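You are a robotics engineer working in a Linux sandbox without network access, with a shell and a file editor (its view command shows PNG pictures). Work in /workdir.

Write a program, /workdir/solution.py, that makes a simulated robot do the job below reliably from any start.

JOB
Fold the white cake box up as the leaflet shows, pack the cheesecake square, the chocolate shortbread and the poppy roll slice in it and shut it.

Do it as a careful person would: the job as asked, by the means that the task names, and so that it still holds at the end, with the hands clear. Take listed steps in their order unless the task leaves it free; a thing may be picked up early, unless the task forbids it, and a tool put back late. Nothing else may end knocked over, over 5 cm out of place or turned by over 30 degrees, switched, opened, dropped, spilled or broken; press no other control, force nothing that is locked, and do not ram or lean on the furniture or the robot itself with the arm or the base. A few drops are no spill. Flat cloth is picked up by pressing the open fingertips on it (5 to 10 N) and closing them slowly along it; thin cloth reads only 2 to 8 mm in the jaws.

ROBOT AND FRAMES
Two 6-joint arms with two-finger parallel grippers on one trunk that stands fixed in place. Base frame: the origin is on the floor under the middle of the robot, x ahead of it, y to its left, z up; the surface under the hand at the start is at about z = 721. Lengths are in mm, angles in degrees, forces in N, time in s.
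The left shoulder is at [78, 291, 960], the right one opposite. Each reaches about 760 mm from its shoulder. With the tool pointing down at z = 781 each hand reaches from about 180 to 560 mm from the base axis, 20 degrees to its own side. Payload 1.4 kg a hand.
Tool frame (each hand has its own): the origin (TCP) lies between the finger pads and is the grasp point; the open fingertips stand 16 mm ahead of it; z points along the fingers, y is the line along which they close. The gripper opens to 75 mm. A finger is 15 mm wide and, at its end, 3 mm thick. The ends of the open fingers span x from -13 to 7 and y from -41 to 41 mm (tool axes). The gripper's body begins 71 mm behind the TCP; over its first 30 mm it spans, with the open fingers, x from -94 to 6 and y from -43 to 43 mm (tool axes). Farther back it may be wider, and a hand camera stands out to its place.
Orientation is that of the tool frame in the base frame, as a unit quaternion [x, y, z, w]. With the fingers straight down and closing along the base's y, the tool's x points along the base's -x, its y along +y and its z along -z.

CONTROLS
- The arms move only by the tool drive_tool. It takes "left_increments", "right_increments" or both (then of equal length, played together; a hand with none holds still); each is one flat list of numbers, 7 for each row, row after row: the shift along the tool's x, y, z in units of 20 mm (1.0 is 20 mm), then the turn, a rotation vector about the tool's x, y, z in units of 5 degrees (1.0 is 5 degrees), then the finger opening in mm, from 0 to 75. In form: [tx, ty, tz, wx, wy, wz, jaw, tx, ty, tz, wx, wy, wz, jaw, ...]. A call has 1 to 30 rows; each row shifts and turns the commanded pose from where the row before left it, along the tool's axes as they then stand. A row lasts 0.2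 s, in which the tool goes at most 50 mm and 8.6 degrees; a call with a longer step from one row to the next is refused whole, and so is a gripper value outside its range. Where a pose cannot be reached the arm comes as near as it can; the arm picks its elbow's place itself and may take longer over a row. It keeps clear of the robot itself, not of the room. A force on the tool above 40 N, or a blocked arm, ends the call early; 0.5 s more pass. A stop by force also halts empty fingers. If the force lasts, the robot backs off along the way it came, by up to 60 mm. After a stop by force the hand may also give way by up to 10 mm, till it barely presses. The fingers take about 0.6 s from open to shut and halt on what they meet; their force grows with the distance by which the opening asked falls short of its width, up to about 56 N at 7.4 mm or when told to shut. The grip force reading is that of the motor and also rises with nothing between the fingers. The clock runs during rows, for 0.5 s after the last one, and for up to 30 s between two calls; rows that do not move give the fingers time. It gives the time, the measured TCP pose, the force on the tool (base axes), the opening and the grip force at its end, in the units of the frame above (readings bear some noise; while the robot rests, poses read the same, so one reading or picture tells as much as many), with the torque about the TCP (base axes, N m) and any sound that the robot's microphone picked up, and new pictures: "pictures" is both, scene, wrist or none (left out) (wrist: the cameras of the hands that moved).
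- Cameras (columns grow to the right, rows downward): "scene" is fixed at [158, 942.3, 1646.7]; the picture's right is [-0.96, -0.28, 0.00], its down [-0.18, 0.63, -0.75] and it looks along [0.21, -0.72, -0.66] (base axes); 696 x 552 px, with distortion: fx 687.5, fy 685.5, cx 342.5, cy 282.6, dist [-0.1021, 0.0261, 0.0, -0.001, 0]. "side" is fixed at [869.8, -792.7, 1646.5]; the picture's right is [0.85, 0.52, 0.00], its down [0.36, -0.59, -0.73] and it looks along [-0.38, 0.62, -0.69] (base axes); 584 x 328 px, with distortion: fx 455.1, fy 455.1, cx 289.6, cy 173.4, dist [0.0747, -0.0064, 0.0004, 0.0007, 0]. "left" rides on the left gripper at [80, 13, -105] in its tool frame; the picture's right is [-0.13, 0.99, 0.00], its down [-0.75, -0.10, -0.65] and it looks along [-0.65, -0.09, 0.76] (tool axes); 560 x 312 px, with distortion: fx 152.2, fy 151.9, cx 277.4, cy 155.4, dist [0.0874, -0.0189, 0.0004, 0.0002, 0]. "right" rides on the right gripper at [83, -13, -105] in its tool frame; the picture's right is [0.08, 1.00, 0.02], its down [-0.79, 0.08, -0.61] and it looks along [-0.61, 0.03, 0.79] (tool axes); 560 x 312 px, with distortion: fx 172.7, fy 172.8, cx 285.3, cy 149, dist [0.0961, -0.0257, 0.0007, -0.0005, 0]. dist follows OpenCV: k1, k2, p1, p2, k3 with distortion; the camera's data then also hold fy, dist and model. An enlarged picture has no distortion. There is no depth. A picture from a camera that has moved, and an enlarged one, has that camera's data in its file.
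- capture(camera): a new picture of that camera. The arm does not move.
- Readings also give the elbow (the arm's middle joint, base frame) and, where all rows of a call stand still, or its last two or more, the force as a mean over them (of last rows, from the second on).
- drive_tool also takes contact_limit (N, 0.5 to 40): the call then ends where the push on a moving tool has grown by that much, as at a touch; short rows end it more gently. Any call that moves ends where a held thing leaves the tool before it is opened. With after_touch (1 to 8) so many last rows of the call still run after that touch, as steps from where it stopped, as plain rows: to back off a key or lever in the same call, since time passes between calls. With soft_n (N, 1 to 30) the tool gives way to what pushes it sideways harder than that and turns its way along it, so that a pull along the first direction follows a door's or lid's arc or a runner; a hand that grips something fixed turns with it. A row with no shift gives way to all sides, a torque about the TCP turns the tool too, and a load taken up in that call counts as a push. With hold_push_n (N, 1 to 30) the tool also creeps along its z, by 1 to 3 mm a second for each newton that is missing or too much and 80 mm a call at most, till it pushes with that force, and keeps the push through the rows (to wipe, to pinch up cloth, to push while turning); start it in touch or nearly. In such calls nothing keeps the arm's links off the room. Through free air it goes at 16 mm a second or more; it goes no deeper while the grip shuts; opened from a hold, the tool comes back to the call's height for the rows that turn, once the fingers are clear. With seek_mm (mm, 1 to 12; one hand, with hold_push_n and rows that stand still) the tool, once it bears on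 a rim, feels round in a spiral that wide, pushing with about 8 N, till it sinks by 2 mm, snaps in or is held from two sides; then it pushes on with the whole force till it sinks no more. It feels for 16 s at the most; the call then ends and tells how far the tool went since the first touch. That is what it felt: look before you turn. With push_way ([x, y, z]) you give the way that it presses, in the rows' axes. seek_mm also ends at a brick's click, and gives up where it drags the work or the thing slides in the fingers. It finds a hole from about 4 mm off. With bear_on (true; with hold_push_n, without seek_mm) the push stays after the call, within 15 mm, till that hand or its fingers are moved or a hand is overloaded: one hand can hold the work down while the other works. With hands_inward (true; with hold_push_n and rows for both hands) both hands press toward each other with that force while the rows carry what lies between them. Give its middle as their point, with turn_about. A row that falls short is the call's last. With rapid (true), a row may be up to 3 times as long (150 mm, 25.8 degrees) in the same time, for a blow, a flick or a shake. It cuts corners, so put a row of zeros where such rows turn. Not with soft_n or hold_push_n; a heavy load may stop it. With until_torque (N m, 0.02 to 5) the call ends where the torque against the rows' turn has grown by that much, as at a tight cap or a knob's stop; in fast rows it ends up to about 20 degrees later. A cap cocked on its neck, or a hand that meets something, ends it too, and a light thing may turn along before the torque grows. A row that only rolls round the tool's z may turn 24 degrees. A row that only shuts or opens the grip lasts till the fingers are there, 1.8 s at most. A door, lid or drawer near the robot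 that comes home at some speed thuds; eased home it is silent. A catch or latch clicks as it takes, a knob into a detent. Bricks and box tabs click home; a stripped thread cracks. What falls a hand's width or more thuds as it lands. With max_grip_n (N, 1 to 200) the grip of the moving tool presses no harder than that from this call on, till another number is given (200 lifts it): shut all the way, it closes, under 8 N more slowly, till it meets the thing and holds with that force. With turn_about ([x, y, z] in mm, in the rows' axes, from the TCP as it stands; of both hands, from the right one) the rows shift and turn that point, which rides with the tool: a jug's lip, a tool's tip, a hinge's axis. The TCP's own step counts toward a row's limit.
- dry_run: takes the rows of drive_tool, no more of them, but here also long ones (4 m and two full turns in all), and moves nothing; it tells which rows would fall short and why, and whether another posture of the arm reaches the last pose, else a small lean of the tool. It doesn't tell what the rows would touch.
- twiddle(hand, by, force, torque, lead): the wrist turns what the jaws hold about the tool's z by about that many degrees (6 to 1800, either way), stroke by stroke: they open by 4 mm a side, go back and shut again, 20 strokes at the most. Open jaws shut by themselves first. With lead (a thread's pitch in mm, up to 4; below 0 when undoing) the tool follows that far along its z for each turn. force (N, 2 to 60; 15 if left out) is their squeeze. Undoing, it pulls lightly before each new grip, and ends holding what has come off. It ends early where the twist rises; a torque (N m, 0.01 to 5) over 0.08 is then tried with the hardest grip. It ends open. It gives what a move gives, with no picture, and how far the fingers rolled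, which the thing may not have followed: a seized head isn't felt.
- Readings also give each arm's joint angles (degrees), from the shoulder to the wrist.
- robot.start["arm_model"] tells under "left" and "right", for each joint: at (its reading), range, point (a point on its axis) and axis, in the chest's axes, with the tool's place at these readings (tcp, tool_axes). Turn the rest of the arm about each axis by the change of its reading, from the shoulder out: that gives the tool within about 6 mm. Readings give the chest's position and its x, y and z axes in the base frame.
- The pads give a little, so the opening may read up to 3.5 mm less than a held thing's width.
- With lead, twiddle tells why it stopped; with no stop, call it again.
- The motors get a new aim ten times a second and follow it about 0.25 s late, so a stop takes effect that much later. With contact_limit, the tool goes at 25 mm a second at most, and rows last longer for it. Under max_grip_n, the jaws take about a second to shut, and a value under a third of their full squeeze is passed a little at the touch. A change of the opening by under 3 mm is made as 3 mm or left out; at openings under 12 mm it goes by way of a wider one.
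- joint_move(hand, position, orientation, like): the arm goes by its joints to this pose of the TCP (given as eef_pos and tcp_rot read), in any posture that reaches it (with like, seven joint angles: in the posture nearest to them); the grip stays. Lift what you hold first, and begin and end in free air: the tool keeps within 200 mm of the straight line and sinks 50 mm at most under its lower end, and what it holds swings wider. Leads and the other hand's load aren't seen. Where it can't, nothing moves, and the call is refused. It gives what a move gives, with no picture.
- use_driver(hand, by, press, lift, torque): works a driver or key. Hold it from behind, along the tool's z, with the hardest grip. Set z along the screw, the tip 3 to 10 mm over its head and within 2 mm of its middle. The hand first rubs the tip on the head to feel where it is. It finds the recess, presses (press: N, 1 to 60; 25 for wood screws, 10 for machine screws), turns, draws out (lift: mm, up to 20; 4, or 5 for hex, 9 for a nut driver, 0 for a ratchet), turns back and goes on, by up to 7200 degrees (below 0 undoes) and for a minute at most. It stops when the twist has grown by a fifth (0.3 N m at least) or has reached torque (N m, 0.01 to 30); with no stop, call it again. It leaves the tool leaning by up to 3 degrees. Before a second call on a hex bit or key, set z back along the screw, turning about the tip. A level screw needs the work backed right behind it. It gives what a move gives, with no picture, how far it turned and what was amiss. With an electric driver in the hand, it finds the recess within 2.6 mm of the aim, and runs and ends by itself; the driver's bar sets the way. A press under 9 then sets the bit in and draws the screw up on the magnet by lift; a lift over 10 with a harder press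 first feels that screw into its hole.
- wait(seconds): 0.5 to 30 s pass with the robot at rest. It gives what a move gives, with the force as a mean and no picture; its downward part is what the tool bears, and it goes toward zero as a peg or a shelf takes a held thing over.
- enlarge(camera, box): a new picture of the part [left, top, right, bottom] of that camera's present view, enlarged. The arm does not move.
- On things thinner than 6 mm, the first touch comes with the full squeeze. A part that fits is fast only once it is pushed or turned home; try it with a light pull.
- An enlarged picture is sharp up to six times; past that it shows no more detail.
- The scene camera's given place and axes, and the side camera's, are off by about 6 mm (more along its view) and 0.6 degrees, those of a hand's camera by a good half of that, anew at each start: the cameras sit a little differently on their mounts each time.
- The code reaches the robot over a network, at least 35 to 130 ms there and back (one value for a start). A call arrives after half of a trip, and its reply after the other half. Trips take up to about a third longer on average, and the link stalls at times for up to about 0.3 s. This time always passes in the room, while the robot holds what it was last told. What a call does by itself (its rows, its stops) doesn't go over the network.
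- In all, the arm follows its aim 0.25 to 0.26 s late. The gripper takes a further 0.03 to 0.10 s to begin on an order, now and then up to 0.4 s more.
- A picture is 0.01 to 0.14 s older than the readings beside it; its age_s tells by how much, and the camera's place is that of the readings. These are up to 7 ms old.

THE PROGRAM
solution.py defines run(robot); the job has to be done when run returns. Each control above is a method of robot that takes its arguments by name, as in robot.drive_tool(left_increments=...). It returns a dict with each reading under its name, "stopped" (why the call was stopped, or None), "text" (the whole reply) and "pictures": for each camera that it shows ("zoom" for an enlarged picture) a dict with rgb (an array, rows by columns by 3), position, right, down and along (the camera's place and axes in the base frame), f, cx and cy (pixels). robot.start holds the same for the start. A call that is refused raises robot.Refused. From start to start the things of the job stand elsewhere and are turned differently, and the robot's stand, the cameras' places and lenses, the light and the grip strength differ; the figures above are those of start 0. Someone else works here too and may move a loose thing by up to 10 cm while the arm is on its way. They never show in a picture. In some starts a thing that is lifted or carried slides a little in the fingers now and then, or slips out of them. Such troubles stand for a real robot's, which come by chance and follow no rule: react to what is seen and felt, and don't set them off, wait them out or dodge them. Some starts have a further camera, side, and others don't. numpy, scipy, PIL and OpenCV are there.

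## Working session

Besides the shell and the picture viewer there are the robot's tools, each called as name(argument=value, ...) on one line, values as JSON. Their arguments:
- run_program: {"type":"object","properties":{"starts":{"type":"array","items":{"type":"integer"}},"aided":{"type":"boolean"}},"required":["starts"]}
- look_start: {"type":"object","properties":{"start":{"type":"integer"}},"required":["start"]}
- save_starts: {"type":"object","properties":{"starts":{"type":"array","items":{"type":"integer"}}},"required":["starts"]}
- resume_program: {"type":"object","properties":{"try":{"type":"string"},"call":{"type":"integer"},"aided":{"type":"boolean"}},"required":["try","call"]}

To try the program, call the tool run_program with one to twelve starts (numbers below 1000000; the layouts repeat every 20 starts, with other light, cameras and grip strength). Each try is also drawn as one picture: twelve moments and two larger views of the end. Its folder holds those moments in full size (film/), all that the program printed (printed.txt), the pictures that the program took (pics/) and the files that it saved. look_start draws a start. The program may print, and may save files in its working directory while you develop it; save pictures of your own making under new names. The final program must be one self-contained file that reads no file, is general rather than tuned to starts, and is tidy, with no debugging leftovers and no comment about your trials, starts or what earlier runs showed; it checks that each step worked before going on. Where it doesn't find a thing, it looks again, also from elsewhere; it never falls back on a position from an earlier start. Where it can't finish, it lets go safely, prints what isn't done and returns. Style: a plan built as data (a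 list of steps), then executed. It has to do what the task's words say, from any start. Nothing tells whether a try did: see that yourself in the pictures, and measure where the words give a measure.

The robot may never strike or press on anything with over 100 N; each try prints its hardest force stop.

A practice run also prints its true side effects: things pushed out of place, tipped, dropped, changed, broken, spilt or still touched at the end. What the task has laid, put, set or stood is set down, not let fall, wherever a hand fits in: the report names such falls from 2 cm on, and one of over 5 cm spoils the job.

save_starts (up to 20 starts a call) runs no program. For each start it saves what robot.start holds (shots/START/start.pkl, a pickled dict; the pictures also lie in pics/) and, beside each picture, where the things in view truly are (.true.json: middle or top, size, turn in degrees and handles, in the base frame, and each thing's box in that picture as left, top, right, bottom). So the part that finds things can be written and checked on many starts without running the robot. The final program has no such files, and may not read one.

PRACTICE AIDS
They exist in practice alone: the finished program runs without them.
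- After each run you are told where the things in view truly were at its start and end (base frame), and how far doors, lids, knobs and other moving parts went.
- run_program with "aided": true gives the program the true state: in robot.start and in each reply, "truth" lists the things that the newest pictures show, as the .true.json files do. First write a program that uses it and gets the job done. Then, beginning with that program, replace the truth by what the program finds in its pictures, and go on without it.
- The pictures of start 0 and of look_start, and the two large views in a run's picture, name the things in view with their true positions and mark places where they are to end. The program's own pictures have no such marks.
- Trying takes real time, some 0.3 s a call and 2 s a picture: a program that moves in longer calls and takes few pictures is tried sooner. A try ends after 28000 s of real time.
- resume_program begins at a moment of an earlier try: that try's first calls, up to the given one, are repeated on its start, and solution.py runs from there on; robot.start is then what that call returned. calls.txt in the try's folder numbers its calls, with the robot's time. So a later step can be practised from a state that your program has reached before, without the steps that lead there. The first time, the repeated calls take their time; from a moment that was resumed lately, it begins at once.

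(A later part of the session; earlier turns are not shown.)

run_program(starts=[42,45,49,54,56,58], aided=true)

```text
start 42: the program ran to its end; ended at 642 s after 409 calls; force stops 0; side effects: none; picture: runs/057_start42/film.png
truly, at the start (base frame, mm): white cake box middle [308.0, 171.0, 714.0], turned -174.0 degrees; cheesecake square middle [480.0, 250.0, 727.0], turned 11.0 degrees; white cake box inside top [308.0, 169.0, 715.0], turned -174.0 degrees; chocolate shortbread middle [465.0, 411.0, 722.0], turned 90.0 degrees; poppy roll slice middle [507.0, 70.0, 725.0], turned -1.0 degrees; white cake box back wall middle [319.0, 55.0, 714.0], turned to -0.0 degrees (shut 90.0, open 0.0); white cake box lid middle [330.0, -56.0, 714.0], turned to 0.0 degrees (shut 90.0, open 0.0); white cake box right back ear middle [208.0, 45.0, 714.0], turned to 0.0 degrees (shut 90.0, open 0.0); white cake box right lid wing middle [228.0, -70.0, 714.0], turned to 0.0 degrees (shut 90.0, open 0.0); white cake box inner wall middle [291.0, 342.0, 714.0], turned to -0.0 degrees (shut 90.0, open 0.0); white cake box wall top middle [294.0, 314.0, 714.0], turned to -0.0 degrees (shut 90.0, open 0.0); white cake box left lid wing middle [434.0, -50.0, 714.0], turned to 0.0 degrees (shut 90.0, open 0.0); white cake box left back ear middle [430.0, 67.0, 714.0], turned to 0.0 degrees (shut 90.0, open 0.0); white cake box right side middle [196.0, 160.0, 714.0], turned to 0.0 degrees (shut 90.0, open 0.0); white cake box front wall middle [297.0, 286.0, 714.0], turned to -0.0 degrees (shut 90.0, open 0.0); white cake box lid flap middle [341.0, -163.0, 714.0], turned to 0.0 degrees (shut 90.0, open 0.0)
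truly, at the end (base frame, mm): white cake box middle [329.0, 99.0, 716.0], turned -174.0 degrees; cheesecake square middle [485.0, 249.0, 727.0], turned 6.0 degrees; white cake box inside top [329.0, 98.0, 717.0], turned -174.0 degrees; chocolate shortbread middle [465.0, 411.0, 722.0], turned 90.0 degrees; poppy roll slice middle [507.0, 70.0, 725.0], turned -1.0 degrees; fork middle [351.0, -408.0, 759.0], turned 13.0 degrees; white cake box inner wall middle [313.0, 250.0, 742.0], turned to 1.1 degrees (shut 90.0, open 0.0); white cake box wall top middle [314.0, 241.0, 716.0], turned to 74.2 degrees (shut 90.0, open 0.0); white cake box right front ear middle [207.0, 203.0, 728.0], turned to 0.9 degrees (shut 90.0, open 0.0); white cake box lid flap middle [365.0, -234.0, 714.0], turned to 0.3 degrees (shut 90.0, open 0.0); white cake box front wall middle [317.0, 214.0, 716.0], turned to -7.5 degrees (shut 90.0, open 0.0); white cake box left front ear middle [382.0, 212.0, 745.0], turned to 47.1 degrees (shut 90.0, open 0.0); white cake box right lid wing middle [251.0, -142.0, 714.0], turned to 0.3 degrees (shut 90.0, open 0.0); white cake box lid middle [354.0, -127.0, 714.0], turned to -1.9 degrees (shut 90.0, open 0.0); boiled egg half middle [435.0, -571.0, 769.0], turned -165.0 degrees; white cake box right side middle [219.0, 87.0, 724.0], turned to 17.9 degrees (shut 90.0, open 0.0)
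truly, parts that move: white cake box back wall turns from 90 (shut) to 0 (open) degrees: -0 at the start, -4.3 to 20.4 on the way, 3.2 at the end; white cake box lid turns from 90 (shut) to 0 (open) degrees: 0 at the start, -1.9 to 3.6 on the way, -1.9 at the end; white cake box right back ear turns from 90 (shut) to 0 (open) degrees: 0 at the start, 0 to 19.4 on the way, 7.4 at the end; white cake box right lid wing turns from 90 (shut) to 0 (open) degrees: 0 at the start, 0 to 0.3 on the way, 0.3 at the end; white cake box inner wall turns from 90 (shut) to 0 (open) degrees: -0 at the start, -2.7 to 13.1 on the way, 1.1 at the end; white cake box wall top turns from 90 (shut) to 0 (open) degrees: -0 at the start, -0 to 128.1 on the way, 74.2 at the end; white cake box left lid wing turns from 90 (shut) to 0 (open) degrees: 0 at the start, 0 to 0.1 on the way, 0.1 at the end; white cake box left back ear turns from 90 (shut) to 0 (open) degrees: 0 at the start, -72 to 0 on the way, -17.3 at the end
Stopped, since the card does not stay as it should. Not done: turn the far front ear in; turn the near front ear in; roll the front wall over the ears; turn the far back ear in; turn the near back ear in; raise the back wall and the lid; prise the far wing off the table; stand the far wing up; crease the far wing square; prise the near wing off the table; stand the near wing up; crease the near wing square; prise the flap off the table; stand the flap up; pack the cheesecake square; pack the chocolate shortbread; pack the poppy roll slice; shut the lid

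start 45: the program ran to its end; ended at 1094 s after 673 calls; force stops 0; side effects: none; picture: runs/057_start45/film.png
truly, at the start (base frame, mm): white cake box middle [418.0, -66.0, 721.0], turned 171.0 degrees; cheesecake square middle [598.0, 92.0, 734.0], turned -85.0 degrees; white cake box inside top [418.0, -68.0, 722.0], turned 171.0 degrees; chocolate shortbread middle [497.0, 198.0, 730.0], turned 73.0 degrees; poppy roll slice middle [683.0, -8.0, 733.0], turned -28.0 degrees; white cake box back wall middle [400.0, -181.0, 721.0], turned to -0.0 degrees (shut 90.0, open 0.0); white cake box right back ear middle [290.0, -162.0, 721.0], turned to 0.0 degrees (shut 90.0, open 0.0); white cake box lid middle [382.0, -291.0, 721.0], turned to -0.0 degrees (shut 90.0, open 0.0); white cake box right side middle [308.0, -49.0, 721.0], turned to 0.0 degrees (shut 90.0, open 0.0); white cake box right lid wing middle [280.0, -279.0, 721.0], turned to 0.0 degrees (shut 90.0, open 0.0); white cake box left back ear middle [511.0, -198.0, 721.0], turned to 0.0 degrees (shut 90.0, open 0.0); white cake box right front ear middle [326.0, 66.0, 721.0], turned to -0.0 degrees (shut 90.0, open 0.0); white cake box left lid wing middle [484.0, -311.0, 721.0], turned to 0.0 degrees (shut 90.0, open 0.0); white cake box left side middle [529.0, -84.0, 721.0], turned to -0.0 degrees (shut 90.0, open 0.0); white cake box inner wall middle [445.0, 104.0, 721.0], turned to -0.0 degrees (shut 90.0, open 0.0); white cake box wall top middle [441.0, 76.0, 721.0], turned to -0.0 degrees (shut 90.0, open 0.0)
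truly, at the end (base frame, mm): white cake box middle [384.0, 138.0, 722.0], turned -178.0 degrees; cheesecake square middle [598.0, 92.0, 734.0], turned -85.0 degrees; white cake box inside top [384.0, 137.0, 723.0], turned -178.0 degrees; chocolate shortbread middle [513.0, 210.0, 730.0], turned 83.0 degrees; poppy roll slice middle [683.0, -8.0, 733.0], turned -28.0 degrees; white cake box right front ear middle [324.0, 223.0, 747.0], turned to 89.6 degrees (shut 90.0, open 0.0); white cake box wall top middle [381.0, 226.0, 773.0], turned to 84.4 degrees (shut 90.0, open 0.0); white cake box front wall middle [381.0, 228.0, 747.0], turned to 89.5 degrees (shut 90.0, open 0.0); white cake box inner wall middle [381.0, 223.0, 748.0], turned to 94.8 degrees (shut 90.0, open 0.0); white cake box right side middle [298.0, 135.0, 749.0], turned to 89.1 degrees (shut 90.0, open 0.0); white cake box left front ear middle [437.0, 228.0, 746.0], turned to 89.6 degrees (shut 90.0, open 0.0); white cake box lid flap middle [397.0, -197.0, 728.0], turned to 0.8 degrees (shut 90.0, open 0.0); white cake box right lid wing middle [305.0, -96.0, 744.0], turned to 74.5 degrees (shut 90.0, open 0.0); white cake box left side middle [470.0, 142.0, 749.0], turned to 90.6 degrees (shut 90.0, open 0.0); white cake box lid middle [393.0, -90.0, 724.0], turned to 5.3 degrees (shut 90.0, open 0.0); white cake box right back ear middle [329.0, 50.0, 750.0], turned to 92.4 degrees (shut 90.0, open 0.0)
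truly, parts that move: white cake box back wall turns from 90 (shut) to 0 (open) degrees: -0 at the start, -22.7 to 1.7 on the way, -4.4 at the end; white cake box right back ear turns from 90 (shut) to 0 (open) degrees: 0 at the start, -19 to 159.7 on the way, 92.4 at the end; white cake box lid turns from 90 (shut) to 0 (open) degrees: -0 at the start, -2.2 to 22.1 on the way, 5.3 at the end; white cake box right side turns from 90 (shut) to 0 (open) degrees: 0 at the start, 0 to 149.1 on the way, 89.1 at the end; white cake box right lid wing turns from 90 (shut) to 0 (open) degrees: 0 at the start, 0 to 129.3 on the way, 74.5 at the end; white cake box left back ear turns from 90 (shut) to 0 (open) degrees: 0 at the start, -29.1 to 158.4 on the way, 91.1 at the end; white cake box right front ear turns from 90 (shut) to 0 (open) degrees: -0 at the start, -18.5 to 159.8 on the way, 89.6 at the end; white cake box left lid wing turns from 90 (shut) to 0 (open) degrees: 0 at the start, 0 to 163.2 on the way, 94 at the end
Trouble on trying to roll the front wall over the ears: stopped in row 24 (left hand): the arm was blocked (forearm on something outside); the commanded pose is now the measured one
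Trouble on trying to roll the front wall over the ears: stopped in row 5 (left hand): the arm was blocked (forearm on something outside); the commanded pose is now the measured one
Stopped, since the card does not stay as it should. Not done: prise the near wing off the table; stand the near wing up; crease the near wing square; prise the flap off the table; stand the flap up; pack the cheesecake square; pack the chocolate shortbread; pack the poppy roll slice; shut the lid

start 49: the program ran to its end; ended at 558 s after 412 calls; force stops 0; side effects: none; picture: runs/057_start49/film.png
truly, at the start (base frame, mm): white cake box middle [313.0, 30.0, 724.0], turned -163.0 degrees; cheesecake square middle [511.0, -47.0, 736.0], turned -121.0 degrees; white cake box inside top [313.0, 29.0, 725.0], turned -163.0 degrees; chocolate shortbread middle [483.0, 66.0, 736.0], turned -83.0 degrees; poppy roll slice middle [454.0, 216.0, 736.0], turned -22.0 degrees; white cake box back wall middle [347.0, -80.0, 724.0], turned to -0.0 degrees (shut 90.0, open 0.0); white cake box right back ear middle [240.0, -113.0, 724.0], turned to 0.0 degrees (shut 90.0, open 0.0); white cake box lid middle [380.0, -187.0, 724.0], turned to 0.0 degrees (shut 90.0, open 0.0); white cake box right side middle [206.0, -3.0, 724.0], turned to -0.0 degrees (shut 90.0, open 0.0); white cake box right lid wing middle [283.0, -222.0, 724.0], turned to 0.0 degrees (shut 90.0, open 0.0); white cake box left back ear middle [453.0, -47.0, 724.0], turned to -0.0 degrees (shut 90.0, open 0.0); white cake box left lid wing middle [480.0, -160.0, 724.0], turned to 0.0 degrees (shut 90.0, open 0.0); white cake box left side middle [420.0, 63.0, 724.0], turned to -0.0 degrees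 (shut 90.0, open 0.0); white cake box front wall middle [278.0, 141.0, 724.0], turned to -0.0 degrees (shut 90.0, open 0.0); white cake box wall top middle [270.0, 168.0, 724.0], turned to -0.0 degrees (shut 90.0, open 0.0); white cake box inner wall middle [262.0, 194.0, 724.0], turned to -0.0 degrees (shut 90.0, open 0.0)
truly, at the end (base frame, mm): white cake box middle [348.0, 20.0, 724.0], turned -161.0 degrees; cheesecake square middle [511.0, -46.0, 736.0], turned -122.0 degrees; white cake box inside top [348.0, 19.0, 725.0], turned -161.0 degrees; chocolate shortbread middle [483.0, 66.0, 736.0], turned -83.0 degrees; poppy roll slice middle [454.0, 216.0, 736.0], turned -22.0 degrees; white cake box right lid wing middle [326.0, -232.0, 724.0], turned to 0.1 degrees (shut 90.0, open 0.0); white cake box inner wall middle [292.0, 183.0, 725.0], turned to -0.0 degrees (shut 90.0, open 0.0); fork middle [367.0, -502.0, 769.0], turned 29.0 degrees; white cake box wall top middle [301.0, 156.0, 725.0], turned to -0.0 degrees (shut 90.0, open 0.0); white cake box left front ear middle [396.0, 160.0, 750.0], turned to -10.1 degrees (shut 90.0, open 0.0); white cake box front wall middle [310.0, 129.0, 724.0], turned to 0.5 degrees (shut 90.0, open 0.0); white cake box right back ear middle [284.0, -124.0, 738.0], turned to 0.6 degrees (shut 90.0, open 0.0); white cake box lid flap middle [458.0, -297.0, 724.0], turned to 0.0 degrees (shut 90.0, open 0.0); white cake box right front ear middle [208.0, 95.0, 738.0], turned to 0.7 degrees (shut 90.0, open 0.0); white cake box lid middle [423.0, -195.0, 724.0], turned to 0.0 degrees (shut 90.0, open 0.0); leaflet middle [552.0, 406.0, 856.0], turned 105.0 degrees
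truly, parts that move: white cake box back wall turns from 90 (shut) to 0 (open) degrees: -0 at the start, -1 to 0.1 on the way, -0 at the end; white cake box right back ear turns from 90 (shut) to 0 (open) degrees: 0 at the start, 0 to 0.6 on the way, 0.6 at the end; white cake box lid turns from 90 (shut) to 0 (open) degrees: 0 at the start, -0.1 to 0.2 on the way, 0 at the end; white cake box right side turns from 90 (shut) to 0 (open) degrees: -0 at the start, -0 to 61 on the way, 31.6 at the end; white cake box right lid wing turns from 90 (shut) to 0 (open) degrees: 0 at the start, 0 to 0.1 on the way, 0.1 at the end; white cake box left back ear turns from 90 (shut) to 0 (open) degrees: -0 at the start, -29 to 0.3 on the way, -10.4 at the end; white cake box left lid wing turns from 90 (shut) to 0 (open) degrees: 0 at the start, 0 to 0 on the way, 0 at the end; white cake box left side turns from 90 (shut) to 0 (open) degrees: -0 at the start, -0 to 153.4 on the way, 89.4 at the end
Trouble on trying to turn the far front ear in: there is no room for it
Trouble on trying to turn the far front ear in: there is no room for it
Trouble on trying to turn the far front ear in: there is no room for it
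Trouble on trying to turn the far front ear in: there is no room for it
Stopped, since there is no room for it. Not done: turn the far front ear in; turn the near front ear in; roll the front wall over the ears; turn the far back ear in; turn the near back ear in; raise the back wall and the lid; prise the far wing off the table; stand the far wing up; crease the far wing square; prise the near wing off the table; stand the near wing up; crease the near wing square; prise the flap off the table; stand the flap up; pack the cheesecake square; pack the chocolate shortbread; pack the poppy roll slice; shut the lid

start 54: the program ran to its end; ended at 918 s after 549 calls; force stops 2, the hardest at 50 N; side effects: none; picture: runs/057_start54/film.png
truly, at the start (base frame, mm): white cake box middle [285.0, 33.0, 718.0], turned 175.0 degrees; cheesecake square middle [354.0, -326.0, 729.0], turned 157.0 degrees; white cake box inside top [285.0, 32.0, 719.0], turned 175.0 degrees; chocolate shortbread middle [449.0, -127.0, 729.0], turned 170.0 degrees; poppy roll slice middle [483.0, 89.0, 727.0], turned -56.0 degrees; white cake box lid middle [263.0, -194.0, 718.0], turned to 0.0 degrees (shut 90.0, open 0.0); white cake box back wall middle [274.0, -82.0, 718.0], turned to -0.0 degrees (shut 90.0, open 0.0); white cake box left lid wing middle [366.0, -207.0, 718.0], turned to 0.0 degrees (shut 90.0, open 0.0); white cake box front wall middle [296.0, 148.0, 718.0], turned to -0.0 degrees (shut 90.0, open 0.0); white cake box right side middle [173.0, 44.0, 718.0], turned to 0.0 degrees (shut 90.0, open 0.0); white cake box left back ear middle [385.0, -92.0, 718.0], turned to 0.0 degrees (shut 90.0, open 0.0); white cake box wall top middle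 [299.0, 176.0, 718.0], turned to -0.0 degrees (shut 90.0, open 0.0); white cake box right front ear middle [185.0, 160.0, 718.0], turned to -0.0 degrees (shut 90.0, open 0.0); white cake box right lid wing middle [160.0, -188.0, 718.0], turned to 0.0 degrees (shut 90.0, open 0.0); white cake box left side middle [397.0, 22.0, 718.0], turned to 0.0 degrees (shut 90.0, open 0.0); white cake box inner wall middle [301.0, 204.0, 718.0], turned to -0.0 degrees (shut 90.0, open 0.0)
truly, at the end (base frame, mm): white cake box middle [361.0, 148.0, 720.0], turned 171.0 degrees; cheesecake square middle [354.0, -326.0, 729.0], turned 157.0 degrees; white cake box inside top [361.0, 146.0, 721.0], turned 171.0 degrees; chocolate shortbread middle [451.0, -124.0, 729.0], turned -179.0 degrees; poppy roll slice middle [502.0, 157.0, 727.0], turned -63.0 degrees; white cake box right front ear middle [319.0, 243.0, 744.0], turned to 89.6 degrees (shut 90.0, open 0.0); white cake box wall top middle [375.0, 235.0, 771.0], turned to 86.9 degrees (shut 90.0, open 0.0); white cake box front wall middle [375.0, 237.0, 745.0], turned to 89.5 degrees (shut 90.0, open 0.0); white cake box inner wall middle [374.0, 232.0, 746.0], turned to 92.3 degrees (shut 90.0, open 0.0); white cake box right side middle [276.0, 162.0, 747.0], turned to 90.8 degrees (shut 90.0, open 0.0); white cake box lid flap middle [308.0, -183.0, 731.0], turned to 9.8 degrees (shut 90.0, open 0.0); white cake box left front ear middle [430.0, 225.0, 744.0], turned to 89.6 degrees (shut 90.0, open 0.0); white cake box right back ear middle [290.0, 72.0, 747.0], turned to 91.6 degrees (shut 90.0, open 0.0); white cake box left side middle [446.0, 135.0, 746.0], turned to 90.8 degrees (shut 90.0, open 0.0); white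 cake box lid middle [325.0, -77.0, 723.0], turned to 6.0 degrees (shut 90.0, open 0.0); white cake box right lid wing middle [222.0, -65.0, 722.0], turned to -3.5 degrees (shut 90.0, open 0.0)
truly, parts that move: white cake box lid turns from 90 (shut) to 0 (open) degrees: 0 at the start, -1.6 to 33.2 on the way, 6 at the end; white cake box back wall turns from 90 (shut) to 0 (open) degrees: -0 at the start, -6.9 to 0.6 on the way, -4.5 at the end; white cake box left lid wing turns from 90 (shut) to 0 (open) degrees: 0 at the start, -0.4 to 132.9 on the way, 79.9 at the end; white cake box front wall turns from 90 (shut) to 0 (open) degrees: -0 at the start, -0 to 90.4 on the way, 89.5 at the end; white cake box right side turns from 90 (shut) to 0 (open) degrees: 0 at the start, 0 to 148.3 on the way, 90.8 at the end; white cake box left back ear turns from 90 (shut) to 0 (open) degrees: 0 at the start, -32 to 159 on the way, 92.6 at the end; white cake box wall top turns from 90 (shut) to 0 (open) degrees: -0 at the start, -0 to 101.8 on the way, 86.9 at the end; white cake box right front ear turns from 90 (shut) to 0 (open) degrees: -0 at the start, -16.8 to 160 on the way, 89.6 at the end
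Trouble on trying to prise the near side off the table: stopped in row 1 (left hand): the force on the tool passed its limit at 42 N (the readings are from after the stop); the commanded pose is now the measured one
Trouble on trying to crease the far wing square: stopped in row 5 (right hand): the force on the tool passed its limit at 50 N (the readings are from after the stop); the commanded pose is now the measured one
Stopped, since stopped in row 5 (right hand): the force on the tool passed its limit at 50 N (the readings are from after the stop); the commanded pose is now the measured one. Not done: prise the far wing off the table; stand the far wing up; crease the far wing square; prise the near wing off the table; stand the near wing up; crease the near wing square; prise the flap off the table; stand the flap up; pack the cheesecake square; pack the chocolate shortbread; pack the poppy roll slice; shut the lid

start 56: the program ran to its end; ended at 804 s after 478 calls; force stops 0; side effects: none; picture: runs/057_start56/film.png
truly, at the start (base frame, mm): white cake box middle [301.0, -9.0, 721.0], turned 166.0 degrees; cheesecake square middle [494.0, 203.0, 732.0], turned -166.0 degrees; white cake box inside top [301.0, -10.0, 722.0], turned 166.0 degrees; chocolate shortbread middle [518.0, 101.0, 731.0], turned -164.0 degrees; poppy roll slice middle [534.0, -28.0, 732.0], turned -141.0 degrees; white cake box back wall middle [273.0, -122.0, 721.0], turned to -0.0 degrees (shut 90.0, open 0.0); white cake box left back ear middle [381.0, -148.0, 721.0], turned to 0.0 degrees (shut 90.0, open 0.0); white cake box left side middle [410.0, -37.0, 721.0], turned to -0.0 degrees (shut 90.0, open 0.0); white cake box inner wall middle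 [343.0, 157.0, 721.0], turned to -0.0 degrees (shut 90.0, open 0.0); white cake box wall top middle [336.0, 130.0, 721.0], turned to -0.0 degrees (shut 90.0, open 0.0); white cake box right back ear middle [165.0, -93.0, 721.0], turned to 0.0 degrees (shut 90.0, open 0.0); white cake box lid middle [245.0, -230.0, 721.0], turned to 0.0 degrees (shut 90.0, open 0.0); white cake box front wall middle [329.0, 103.0, 721.0], turned to -0.0 degrees (shut 90.0, open 0.0); white cake box right side middle [192.0, 18.0, 721.0], turned to 0.0 degrees (shut 90.0, open 0.0); white cake box left lid wing middle [344.0, -259.0, 721.0], turned to 0.0 degrees (shut 90.0, open 0.0); white cake box right front ear middle [221.0, 131.0, 721.0], turned to -0.0 degrees (shut 90.0, open 0.0)
truly, at the end (base frame, mm): white cake box middle [364.0, 152.0, 722.0], turned 175.0 degrees; cheesecake square middle [523.0, 201.0, 732.0], turned 177.0 degrees; white cake box inside top [364.0, 151.0, 723.0], turned 175.0 degrees; chocolate shortbread middle [524.0, 99.0, 731.0], turned -167.0 degrees; poppy roll slice middle [534.0, -28.0, 732.0], turned -141.0 degrees; white cake box right front ear middle [315.0, 244.0, 746.0], turned to 89.6 degrees (shut 90.0, open 0.0); white cake box wall top middle [371.0, 240.0, 773.0], turned to 87.3 degrees (shut 90.0, open 0.0); white cake box front wall middle [371.0, 242.0, 747.0], turned to 89.5 degrees (shut 90.0, open 0.0); white cake box inner wall middle [371.0, 237.0, 747.0], turned to 91.9 degrees (shut 90.0, open 0.0); white cake box right side middle [278.0, 160.0, 748.0], turned to 90.2 degrees (shut 90.0, open 0.0); white cake box lid flap middle [335.0, -182.0, 721.0], turned to 0.7 degrees (shut 90.0, open 0.0); white cake box left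 front ear middle [428.0, 235.0, 747.0], turned to 89.6 degrees (shut 90.0, open 0.0); fork middle [270.0, -555.0, 766.0], turned 4.0 degrees; white cake box right back ear middle [298.0, 71.0, 749.0], turned to 91.0 degrees (shut 90.0, open 0.0); white cake box left side middle [450.0, 145.0, 748.0], turned to 89.6 degrees (shut 90.0, open 0.0); white cake box right lid wing middle [241.0, -70.0, 721.0], turned to 0.5 degrees (shut 90.0, open 0.0)
truly, parts that move: white cake box back wall turns from 90 (shut) to 0 (open) degrees: -0 at the start, -6.5 to 2.1 on the way, -4.5 at the end; white cake box left back ear turns from 90 (shut) to 0 (open) degrees: 0 at the start, -13.9 to 159.8 on the way, 93.1 at the end; white cake box left side turns from 90 (shut) to 0 (open) degrees: -0 at the start, -0 to 147.2 on the way, 89.6 at the end; white cake box inner wall turns from 90 (shut) to 0 (open) degrees: -0 at the start, -0 to 106.1 on the way, 91.9 at the end; white cake box wall top turns from 90 (shut) to 0 (open) degrees: -0 at the start, -0 to 101.1 on the way, 87.3 at the end; white cake box right back ear turns from 90 (shut) to 0 (open) degrees: 0 at the start, -14.2 to 157.8 on the way, 91 at the end; white cake box lid turns from 90 (shut) to 0 (open) degrees: 0 at the start, -3 to 19 on the way, 3.6 at the end; white cake box front wall turns from 90 (shut) to 0 (open) degrees: -0 at the start, -0 to 90.1 on the way, 89.5 at the end
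Stopped, since the card does not stay as it should. Not done: prise the far wing off the table; stand the far wing up; crease the far wing square; prise the near wing off the table; stand the near wing up; crease the near wing square; prise the flap off the table; stand the flap up; pack the cheesecake square; pack the chocolate shortbread; pack the poppy roll slice; shut the lid

start 58: the program ran to its end; ended at 1108 s after 777 calls; force stops 0; side effects: none; picture: runs/057_start58/film.png
truly, at the start (base frame, mm): white cake box middle [264.0, 30.0, 728.0], turned -174.0 degrees; cheesecake square middle [507.0, 130.0, 741.0], turned -83.0 degrees; white cake box inside top [264.0, 29.0, 729.0], turned -174.0 degrees; chocolate shortbread middle [518.0, 38.0, 738.0], turned -92.0 degrees; poppy roll slice middle [504.0, -137.0, 738.0], turned -94.0 degrees; white cake box back wall middle [277.0, -85.0, 728.0], turned to -0.0 degrees (shut 90.0, open 0.0); white cake box left back ear middle [388.0, -72.0, 728.0], turned to 0.0 degrees (shut 90.0, open 0.0); white cake box lid middle [289.0, -196.0, 728.0], turned to 0.0 degrees (shut 90.0, open 0.0); white cake box left lid wing middle [392.0, -188.0, 728.0], turned to 0.0 degrees (shut 90.0, open 0.0); white cake box front wall middle [251.0, 145.0, 728.0], turned to -0.0 degrees (shut 90.0, open 0.0); white cake box wall top middle [248.0, 173.0, 728.0], turned to -0.0 degrees (shut 90.0, open 0.0); white cake box inner wall middle [245.0, 201.0, 728.0], turned to -0.0 degrees (shut 90.0, open 0.0); white cake box left front ear middle [362.0, 158.0, 728.0], turned to -0.0 degrees (shut 90.0, open 0.0); white cake box right back ear middle [166.0, -96.0, 728.0], turned to 0.0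 degrees (shut 90.0, open 0.0); white cake box right lid wing middle [187.0, -211.0, 728.0], turned to 0.0 degrees (shut 90.0, open 0.0); white cake box left side middle [375.0, 43.0, 728.0], turned to 0.0 degrees (shut 90.0, open 0.0)
truly, at the end (base frame, mm): white cake box middle [363.0, 164.0, 728.0], turned -176.0 degrees; cheesecake square middle [534.0, 119.0, 741.0], turned -98.0 degrees; white cake box inside top [364.0, 163.0, 729.0], turned -176.0 degrees; chocolate shortbread middle [522.0, 38.0, 738.0], turned -95.0 degrees; poppy roll slice middle [578.0, -148.0, 738.0], turned -89.0 degrees; white cake box wall top middle [357.0, 252.0, 780.0], turned to 87.3 degrees (shut 90.0, open 0.0); white cake box right front ear middle [301.0, 248.0, 753.0], turned to 89.6 degrees (shut 90.0, open 0.0); white cake box front wall middle [357.0, 254.0, 754.0], turned to 89.5 degrees (shut 90.0, open 0.0); white cake box inner wall middle [357.0, 249.0, 755.0], turned to 91.9 degrees (shut 90.0, open 0.0); white cake box right side middle [278.0, 158.0, 754.0], turned to 90.8 degrees (shut 90.0, open 0.0); fork middle [282.0, -540.0, 774.0], turned 7.0 degrees; white cake box left front ear middle [413.0, 256.0, 753.0], turned to 89.6 degrees (shut 90.0, open 0.0); white cake box lid flap middle [387.0, -157.0, 748.0], turned to 67.0 degrees (shut 90.0, open 0.0); white cake box left side middle [449.0, 171.0, 754.0], turned to 91.3 degrees (shut 90.0, open 0.0); white cake box right lid wing middle [299.0, -72.0, 749.0], turned to 92.7 degrees (shut 90.0, open 0.0); white cake box right back ear middle [312.0, 74.0, 753.0], turned to 92.5 degrees (shut 90.0, open 0.0)
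truly, parts that move: white cake box back wall turns from 90 (shut) to 0 (open) degrees: -0 at the start, -3.2 to 32 on the way, 0 at the end; white cake box left back ear turns from 90 (shut) to 0 (open) degrees: 0 at the start, -36.3 to 160.2 on the way, 92.5 at the end; white cake box lid turns from 90 (shut) to 0 (open) degrees: 0 at the start, -3 to 14.9 on the way, -0 at the end; white cake box left lid wing turns from 90 (shut) to 0 (open) degrees: 0 at the start, 0 to 166.1 on the way, 93 at the end; white cake box front wall turns from 90 (shut) to 0 (open) degrees: -0 at the start, -0.2 to 90.4 on the way, 89.5 at the end; white cake box wall top turns from 90 (shut) to 0 (open) degrees: -0 at the start, -0.3 to 100.1 on the way, 87.3 at the end; white cake box inner wall turns from 90 (shut) to 0 (open) degrees: -0 at the start, -0 to 107.6 on the way, 91.9 at the end; white cake box left front ear turns from 90 (shut) to 0 (open) degrees: -0 at the start, -35.7 to 160 on the way, 89.6 at the end
Trouble on trying to pack the cheesecake square: the cheesecake square has moved
Trouble on trying to pack the cheesecake square: the cheesecake square has moved
Trouble on trying to pack the cheesecake square: the cheesecake square has moved
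Trouble on trying to pack the cheesecake square: the cheesecake square has moved
Trouble on trying to pack the cheesecake square: the cheesecake square has moved
Trouble on trying to pack the cheesecake square: the cheesecake square has moved
Stopped, since the cheesecake square has moved. Not done: pack the cheesecake square; pack the chocolate shortbread; pack the poppy roll slice; shut the lid
```

```bash
cd /workdir; ./lg 057_start42; ./lg 057_start49; ./lg 057_start56
```

```text
057_start42
#0 find blank cal [299.7 167.4 714.3 5.2] [cheesecake square chocolate shortbread poppy roll slice] #58 box[308,171,714]y6t0 |
#58 prise far side table [(L (0 1 20))] #77 box[302,169,714]y6t0 sF=5 |
#77 prise far side table [(L (0 1 20))] #95 box[295,168,714]y7t0 sF=16 |
#95 prise far side table [(L (0 1 20))] #113 box[287,165,714]y8t0 sF=31 |
#113 stand far side up [(L (0 1 20))] #127 box[286,164,714]y8t0 sF=69 |
#127 crease far side square [(L (0 1 12))] #141 box[289,168,714]y7t0 sF=90 feF=-10 beF=-10 |
#141 prise near side table move 3 11.8 [347. 127. 4.] #154 box[357,133,714]y5t0 | merit 11.9 [(L (0.35 -1 9))] #171 box[361,133,714]y5t0 sN=4 |
#171 prise near side table [(L (0 -1 9))] #188 box[364,132,714]y4t0 sN=27 feF=-9 |sN+100
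#188 turn far front ear in merit 11.4 [(L (15 195 -1 4)) (R ((0 -180) 140 -15))] #194 |sN+100 #208 feF=94 fw=1 |sN+100
#208 turn near front ear in merit 9.9 [(L (15 12 -1 2)) (R ((0 -115) 140 0))] #213 |sN+100 share 56.3 426 #227 box[325,94,723]y14t6 sF=91 sN=18 feN=-1 beF=-36 beN=8 fw=-18 wt=3 iw=3 bw=6 |sN+110 beF+25 beN-8 fw+17 bw-7
#227 turn near front ear in [(L (16 12 -1 2)) (R ((0 -115) 140 0))] share 53.9 357 #232 box[325,93,723]y14t6 sF=92 fw=-19 |sN+110 beF+26 beN-8 fw+17 bw-7 #246 box[333,99,721]y6t5 sF=90 feF=34 feN=1 beF=-38 fw=-13 wt=1 iw=1 bw=5 |sN+110 feF+60 feN+90 beF+27 beN-8 fw+11 bw-5
#246 roll front wall over ears [(L (180 15)) (R (far side -30 -0.8 -1))] share 53.8 494 #252 |sN+111 feF+60 feN+90 beF+27 beN-7 fw+12 bw-5 #287 box[331,96,717]y6t2 beF=-28 fw=-8 wt=25 iw=3 bw=3 lid=-2 |sN+110 feF+58 feN+90 beF+16 beN-8 fw+9 wt-16 iw+7
#287 roll front wall over ears [(L (180 15)) (R (far side -30 -0.8 -1))] share 57.9 535 #292 |sN+110 feF+58 feN+90 beF+17 beN-8 fw+9 wt-16 iw+7 #327 box[329,95,716]y7t2 feF=52 beF=-17 wt=74 iw=1 |sN+110 feF+39 feN+90 beF+6 beN-9 fw+9 wt-54 iw+48
#327 roll front wall over ears [(L (180 15)) (R (far side -30 -0.8 -1))] #332 beN=7 |sN+110 feF+39 feN+90 beF+5 beN-9 fw+9 wt-53 iw+48 #367 box[329,97,716]y6t2 feF=49 fw=-7 |sN+110 feF+42 feN+90 beF+5 beN-9 fw+9 wt-54 iw+48
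#367 roll front wall over ears [(L (180 15)) (R (far side -30 -0.8 -1))] #372 |sN+110 feF+43 feN+90 beF+5 beN-9 fw+9 wt-54 iw+49 #407 box[329,99,716]y6t2 feF=47 fw=-8 |sN+110 feF+45 feN+90 beF+5 beN-9 fw+9 wt-51 iw+46 PRINT Stopped since card does not stay as it should. Not done: turn far front ear in; turn near front ear in; roll front wall over ears; turn far back ear in; turn near back ear in; raise back wall an
END 409 box[329,99,716]y6t2 sF=90 sN=18 feF=47 feN=1 beF=-17 beN=7 fw=-8 wt=74 iw=1 bw=0 lid=-2 t641
057_start49
#0 find blank cal [314. 38.3 726.9 18.8] [cheesecake square chocolate shortbread poppy roll slice] #63 box[313,30,724]y17t0 |
#63 prise far side table move 4.7 11.4 [277. 103. 9.] #76 box[292,74,724]y17t0 | move 5 11.4 [277. 103. 9.] #88 box[278,87,724]y15t0 | merit 8.1 [(L (-0.7 1 9))] #105 box[273,86,724]y15t0 sF=1 |
#105 prise far side table merit 9.7 [(L (-0.35 1 14))] #122 box[270,84,724]y16t0 sF=14 |
#122 prise far side table merit 11.3 [(L (-0.35 1 9))] #139 box[267,82,724]y16t0 sF=25 |
#139 prise far side table [(L (0 1 14))] #157 box[264,80,724]y16t0 sF=45 |
#157 stand far side up [(L (0 1 20))] #171 box[264,76,724]y16t0 sF=69 feN=1 beF=-1 beN=1 |
#171 crease far side square [(L (-0.7 1 0))] #185 box[268,78,724]y16t0 sF=90 feF=-10 beF=-10 |[ 2.1 0.3 -0.5]
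#185 prise near side table move 3 12 [322. 20. 24.] #198 box[323,12,724]y23t0 |[-2.5 -4.2 -0.4] [(R (0.35 -1 20))] #217 box[341,19,724]y20t0 sN=12 |
#217 prise near side table [(R (0.35 -1 20))] #234 box[348,20,724]y19t0 sF=89 sN=32 |sN+72
#234 turn far front ear in #239 |sN+72 move 3 11.5 [326. 113. 9.] #248 |[-1.1 -2. -0.1]sN+73 #252 |sN+73 move 3 11.5 [326. 113. 9.] #261 |[-1.4 -2.2 -0.1]sN+73 #265 |sN+73 move 3 11.5 [326. 113. 9.] #274 |[-1.6 -2.4 -0.1]sN+73 PRINT Trouble on trying to turn far front ear in: there is no room for it #279 |[-1.5 -2.5 -0.1]sN+73
#279 turn far front ear in #283 |sN+73 move 3 12 [322. 129. 9.] #292 |sN+74 #296 |sN+74 move 3 11.8 [327. 115. 8.] #305 |sN+74 #309 |sN+74 move 3 12 [322. 129. 9.] #318 |sN+74 PRINT Trouble on trying to turn far front ear in: there is no room for it #323 |sN+74
#323 turn far front ear in #327 |sN+74 move 3 12 [322. 129. 9.] #336 |sN+74 #340 |sN+74 move 3 11.7 [327. 115. 8.] #349 |sN+74 #353 |sN+74 move 3 11.7 [327. 115. 8.] #362 |sN+74 PRINT Trouble on trying to turn far front ear in: there is no room for it #367 |sN+74
#367 turn far front ear in #371 |sN+74 move 3 11.7 [327. 115. 8.] #380 |sN+74 #384 |sN+74 move 3 11.7 [327. 115. 8.] #393 |sN+74 #397 |sN+74 move 3 12 [322. 129. 9.] #406 |sN+74 PRINT Trouble on trying to turn far front ear in: there is no room for it #411 |sN+73 PRINT Stopped since there is no room for it. Not done: turn far front ear in; turn near front ear in; roll front wall over ears; turn far back ear in; turn near back ear in; raise back wall and lid; p
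END 412 box[348,20,724]y19t0 sF=89 sN=32 feF=-10 feN=1 beF=-10 beN=1 t558
057_start56
#0 find blank cal [289.9 -11.9 719.1 -15.1] [cheesecake square chocolate shortbread poppy roll slice] #59 box[301,-9,721]y-14t0 |
#59 prise far side table [(L (0.35 -1 20))] #78 box[293,-8,721]y-13t0 sF=14 |
#78 prise far side table [(L (0.7 -1 20))] #96 box[291,-8,721]y-13t0 sF=29 |
#96 stand far side up [(L (0.7 -1 20))] #110 box[288,-13,721]y-13t0 sF=69 beF=-1 |
#110 crease far side square [(R (0.35 -1 0))] #115 beN=1 | #125 box[287,-10,721]y-13t0 sF=86 feF=-1 |
#125 prise near side table move 3 12 [363. 131. -2.] #139 box[372,133,721]y-1t0 sF=87 feN=1 fw=1 | [(L (-0.35 1 20))] #158 box[379,129,721]y-3t0 sF=86 sN=13 feF=0 fw=0 |sN-4
#158 prise near side table [(L (0 1 20))] #162 |sN-4 #178 box[383,128,721]y-3t0 sN=29 feF=1 |sN-4
#178 stand near side up [(L (0 1 20))] #182 |sN-4 #192 box[384,120,721]y-4t0 sN=69 feN=0 beN=-1 |[ 3.2 2.3 -0.3]
#192 crease near side square [(L (-0.35 1 12))] #196 |[ 3.3 3. -0.3] #206 box[387,117,721]y-4t0 sN=87 feN=-1 |[ 1.2 2.2 -0.3]
#206 turn far front ear in move 4 11.5 [361. 130. -2.] #220 box[370,135,721]y-2t0 | merit 11.5 [(L (14 205 -1 4)) (R ((0 -180) 140 15))] #240 feF=94 |
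#240 turn near front ear in [(L (18 0 -1 0)) (R ((0 -180) 160 -15))] #245 sN=86 | #260 sN=87 feN=94 |
#260 roll front wall over ears [(L (180 0)) (R (near side -15 0.8 1))] #265 |[1.6 3.3 0.5] #288 box[374,133,721]y-2t0 sF=89 sN=92 feF=90 feN=90 fw=90 wt=88 iw=91 |[0.8 3.9 0.2]
#288 turn far back ear in merit 11.7 [(L (14 174 1 4)) (R ((-45 -290) 240 -30))] #307 box[375,132,721]y-2t0 sF=90 beF=94 |[-2.1 1.6 0. ]
#307 turn near back ear in [(L (14 0 1 4)) (R ((0 -290) 180 15))] #326 box[368,132,721]y-1t0 sN=90 beN=92 bw=-1 lid=1 |
#326 raise back wall and lid [(R (180 0)) (L (front wall 0 0 1))] #331 bw=0 |[0.6 2.6 0.2] #342 box[368,136,722]y-1t1 iw=92 bw=91 lid=10 fl=2 | #355 box[368,135,721]y-1t0 wt=87 bw=0 lid=3 fl=1 |
#355 prise far wing table [(R (-0.7 1 20))] #360 bw=-2 | #374 box[367,136,722]y-2t1 bw=-4 wF=16 |
#374 prise far wing table [(R (-0.7 1 20))] #392 bw=-5 lid=4 wF=29 |
#392 stand far wing up [(R (-0.7 1 20))] #406 box[379,146,722]y-3t1 beF=93 wF=71 |
#406 crease far wing square [(R (0 -1 0))] #421 box[377,145,722]y-4t1 bw=-3 wF=73 wN=1 |
#421 crease far wing square [(R (0 -1 0))] #435 box[373,147,722]y-4t1 wF=74 |
#435 crease far wing square [(R (0 -1 0))] #449 box[370,149,722]y-4t1 beN=91 bw=-4 wF=75 |
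#449 crease far wing square [(R (0 -1 0))] #453 |[-1. -2.4 -0.4] #463 box[369,152,722]y-5t1 wN=0 |[-0.3 -2.3 0.3]
#463 crease far wing square [(R (0 -1 0))] #467 |[-0.7 -2.5 0.3] #477 box[364,152,722]y-5t1 wF=76 |fw+4 PRINT Stopped since card does not stay as it should. Not done: prise far wing table; stand far wing up; crease far wing square; prise near wing table; stand near wing up; crease near wing square; pris
END 478 box[364,152,722]y-5t1 sF=90 sN=90 feF=90 feN=90 beF=93 beN=91 fw=90 wt=87 iw=92 bw=-4 lid=4 wF=76 fl=1 t803
```

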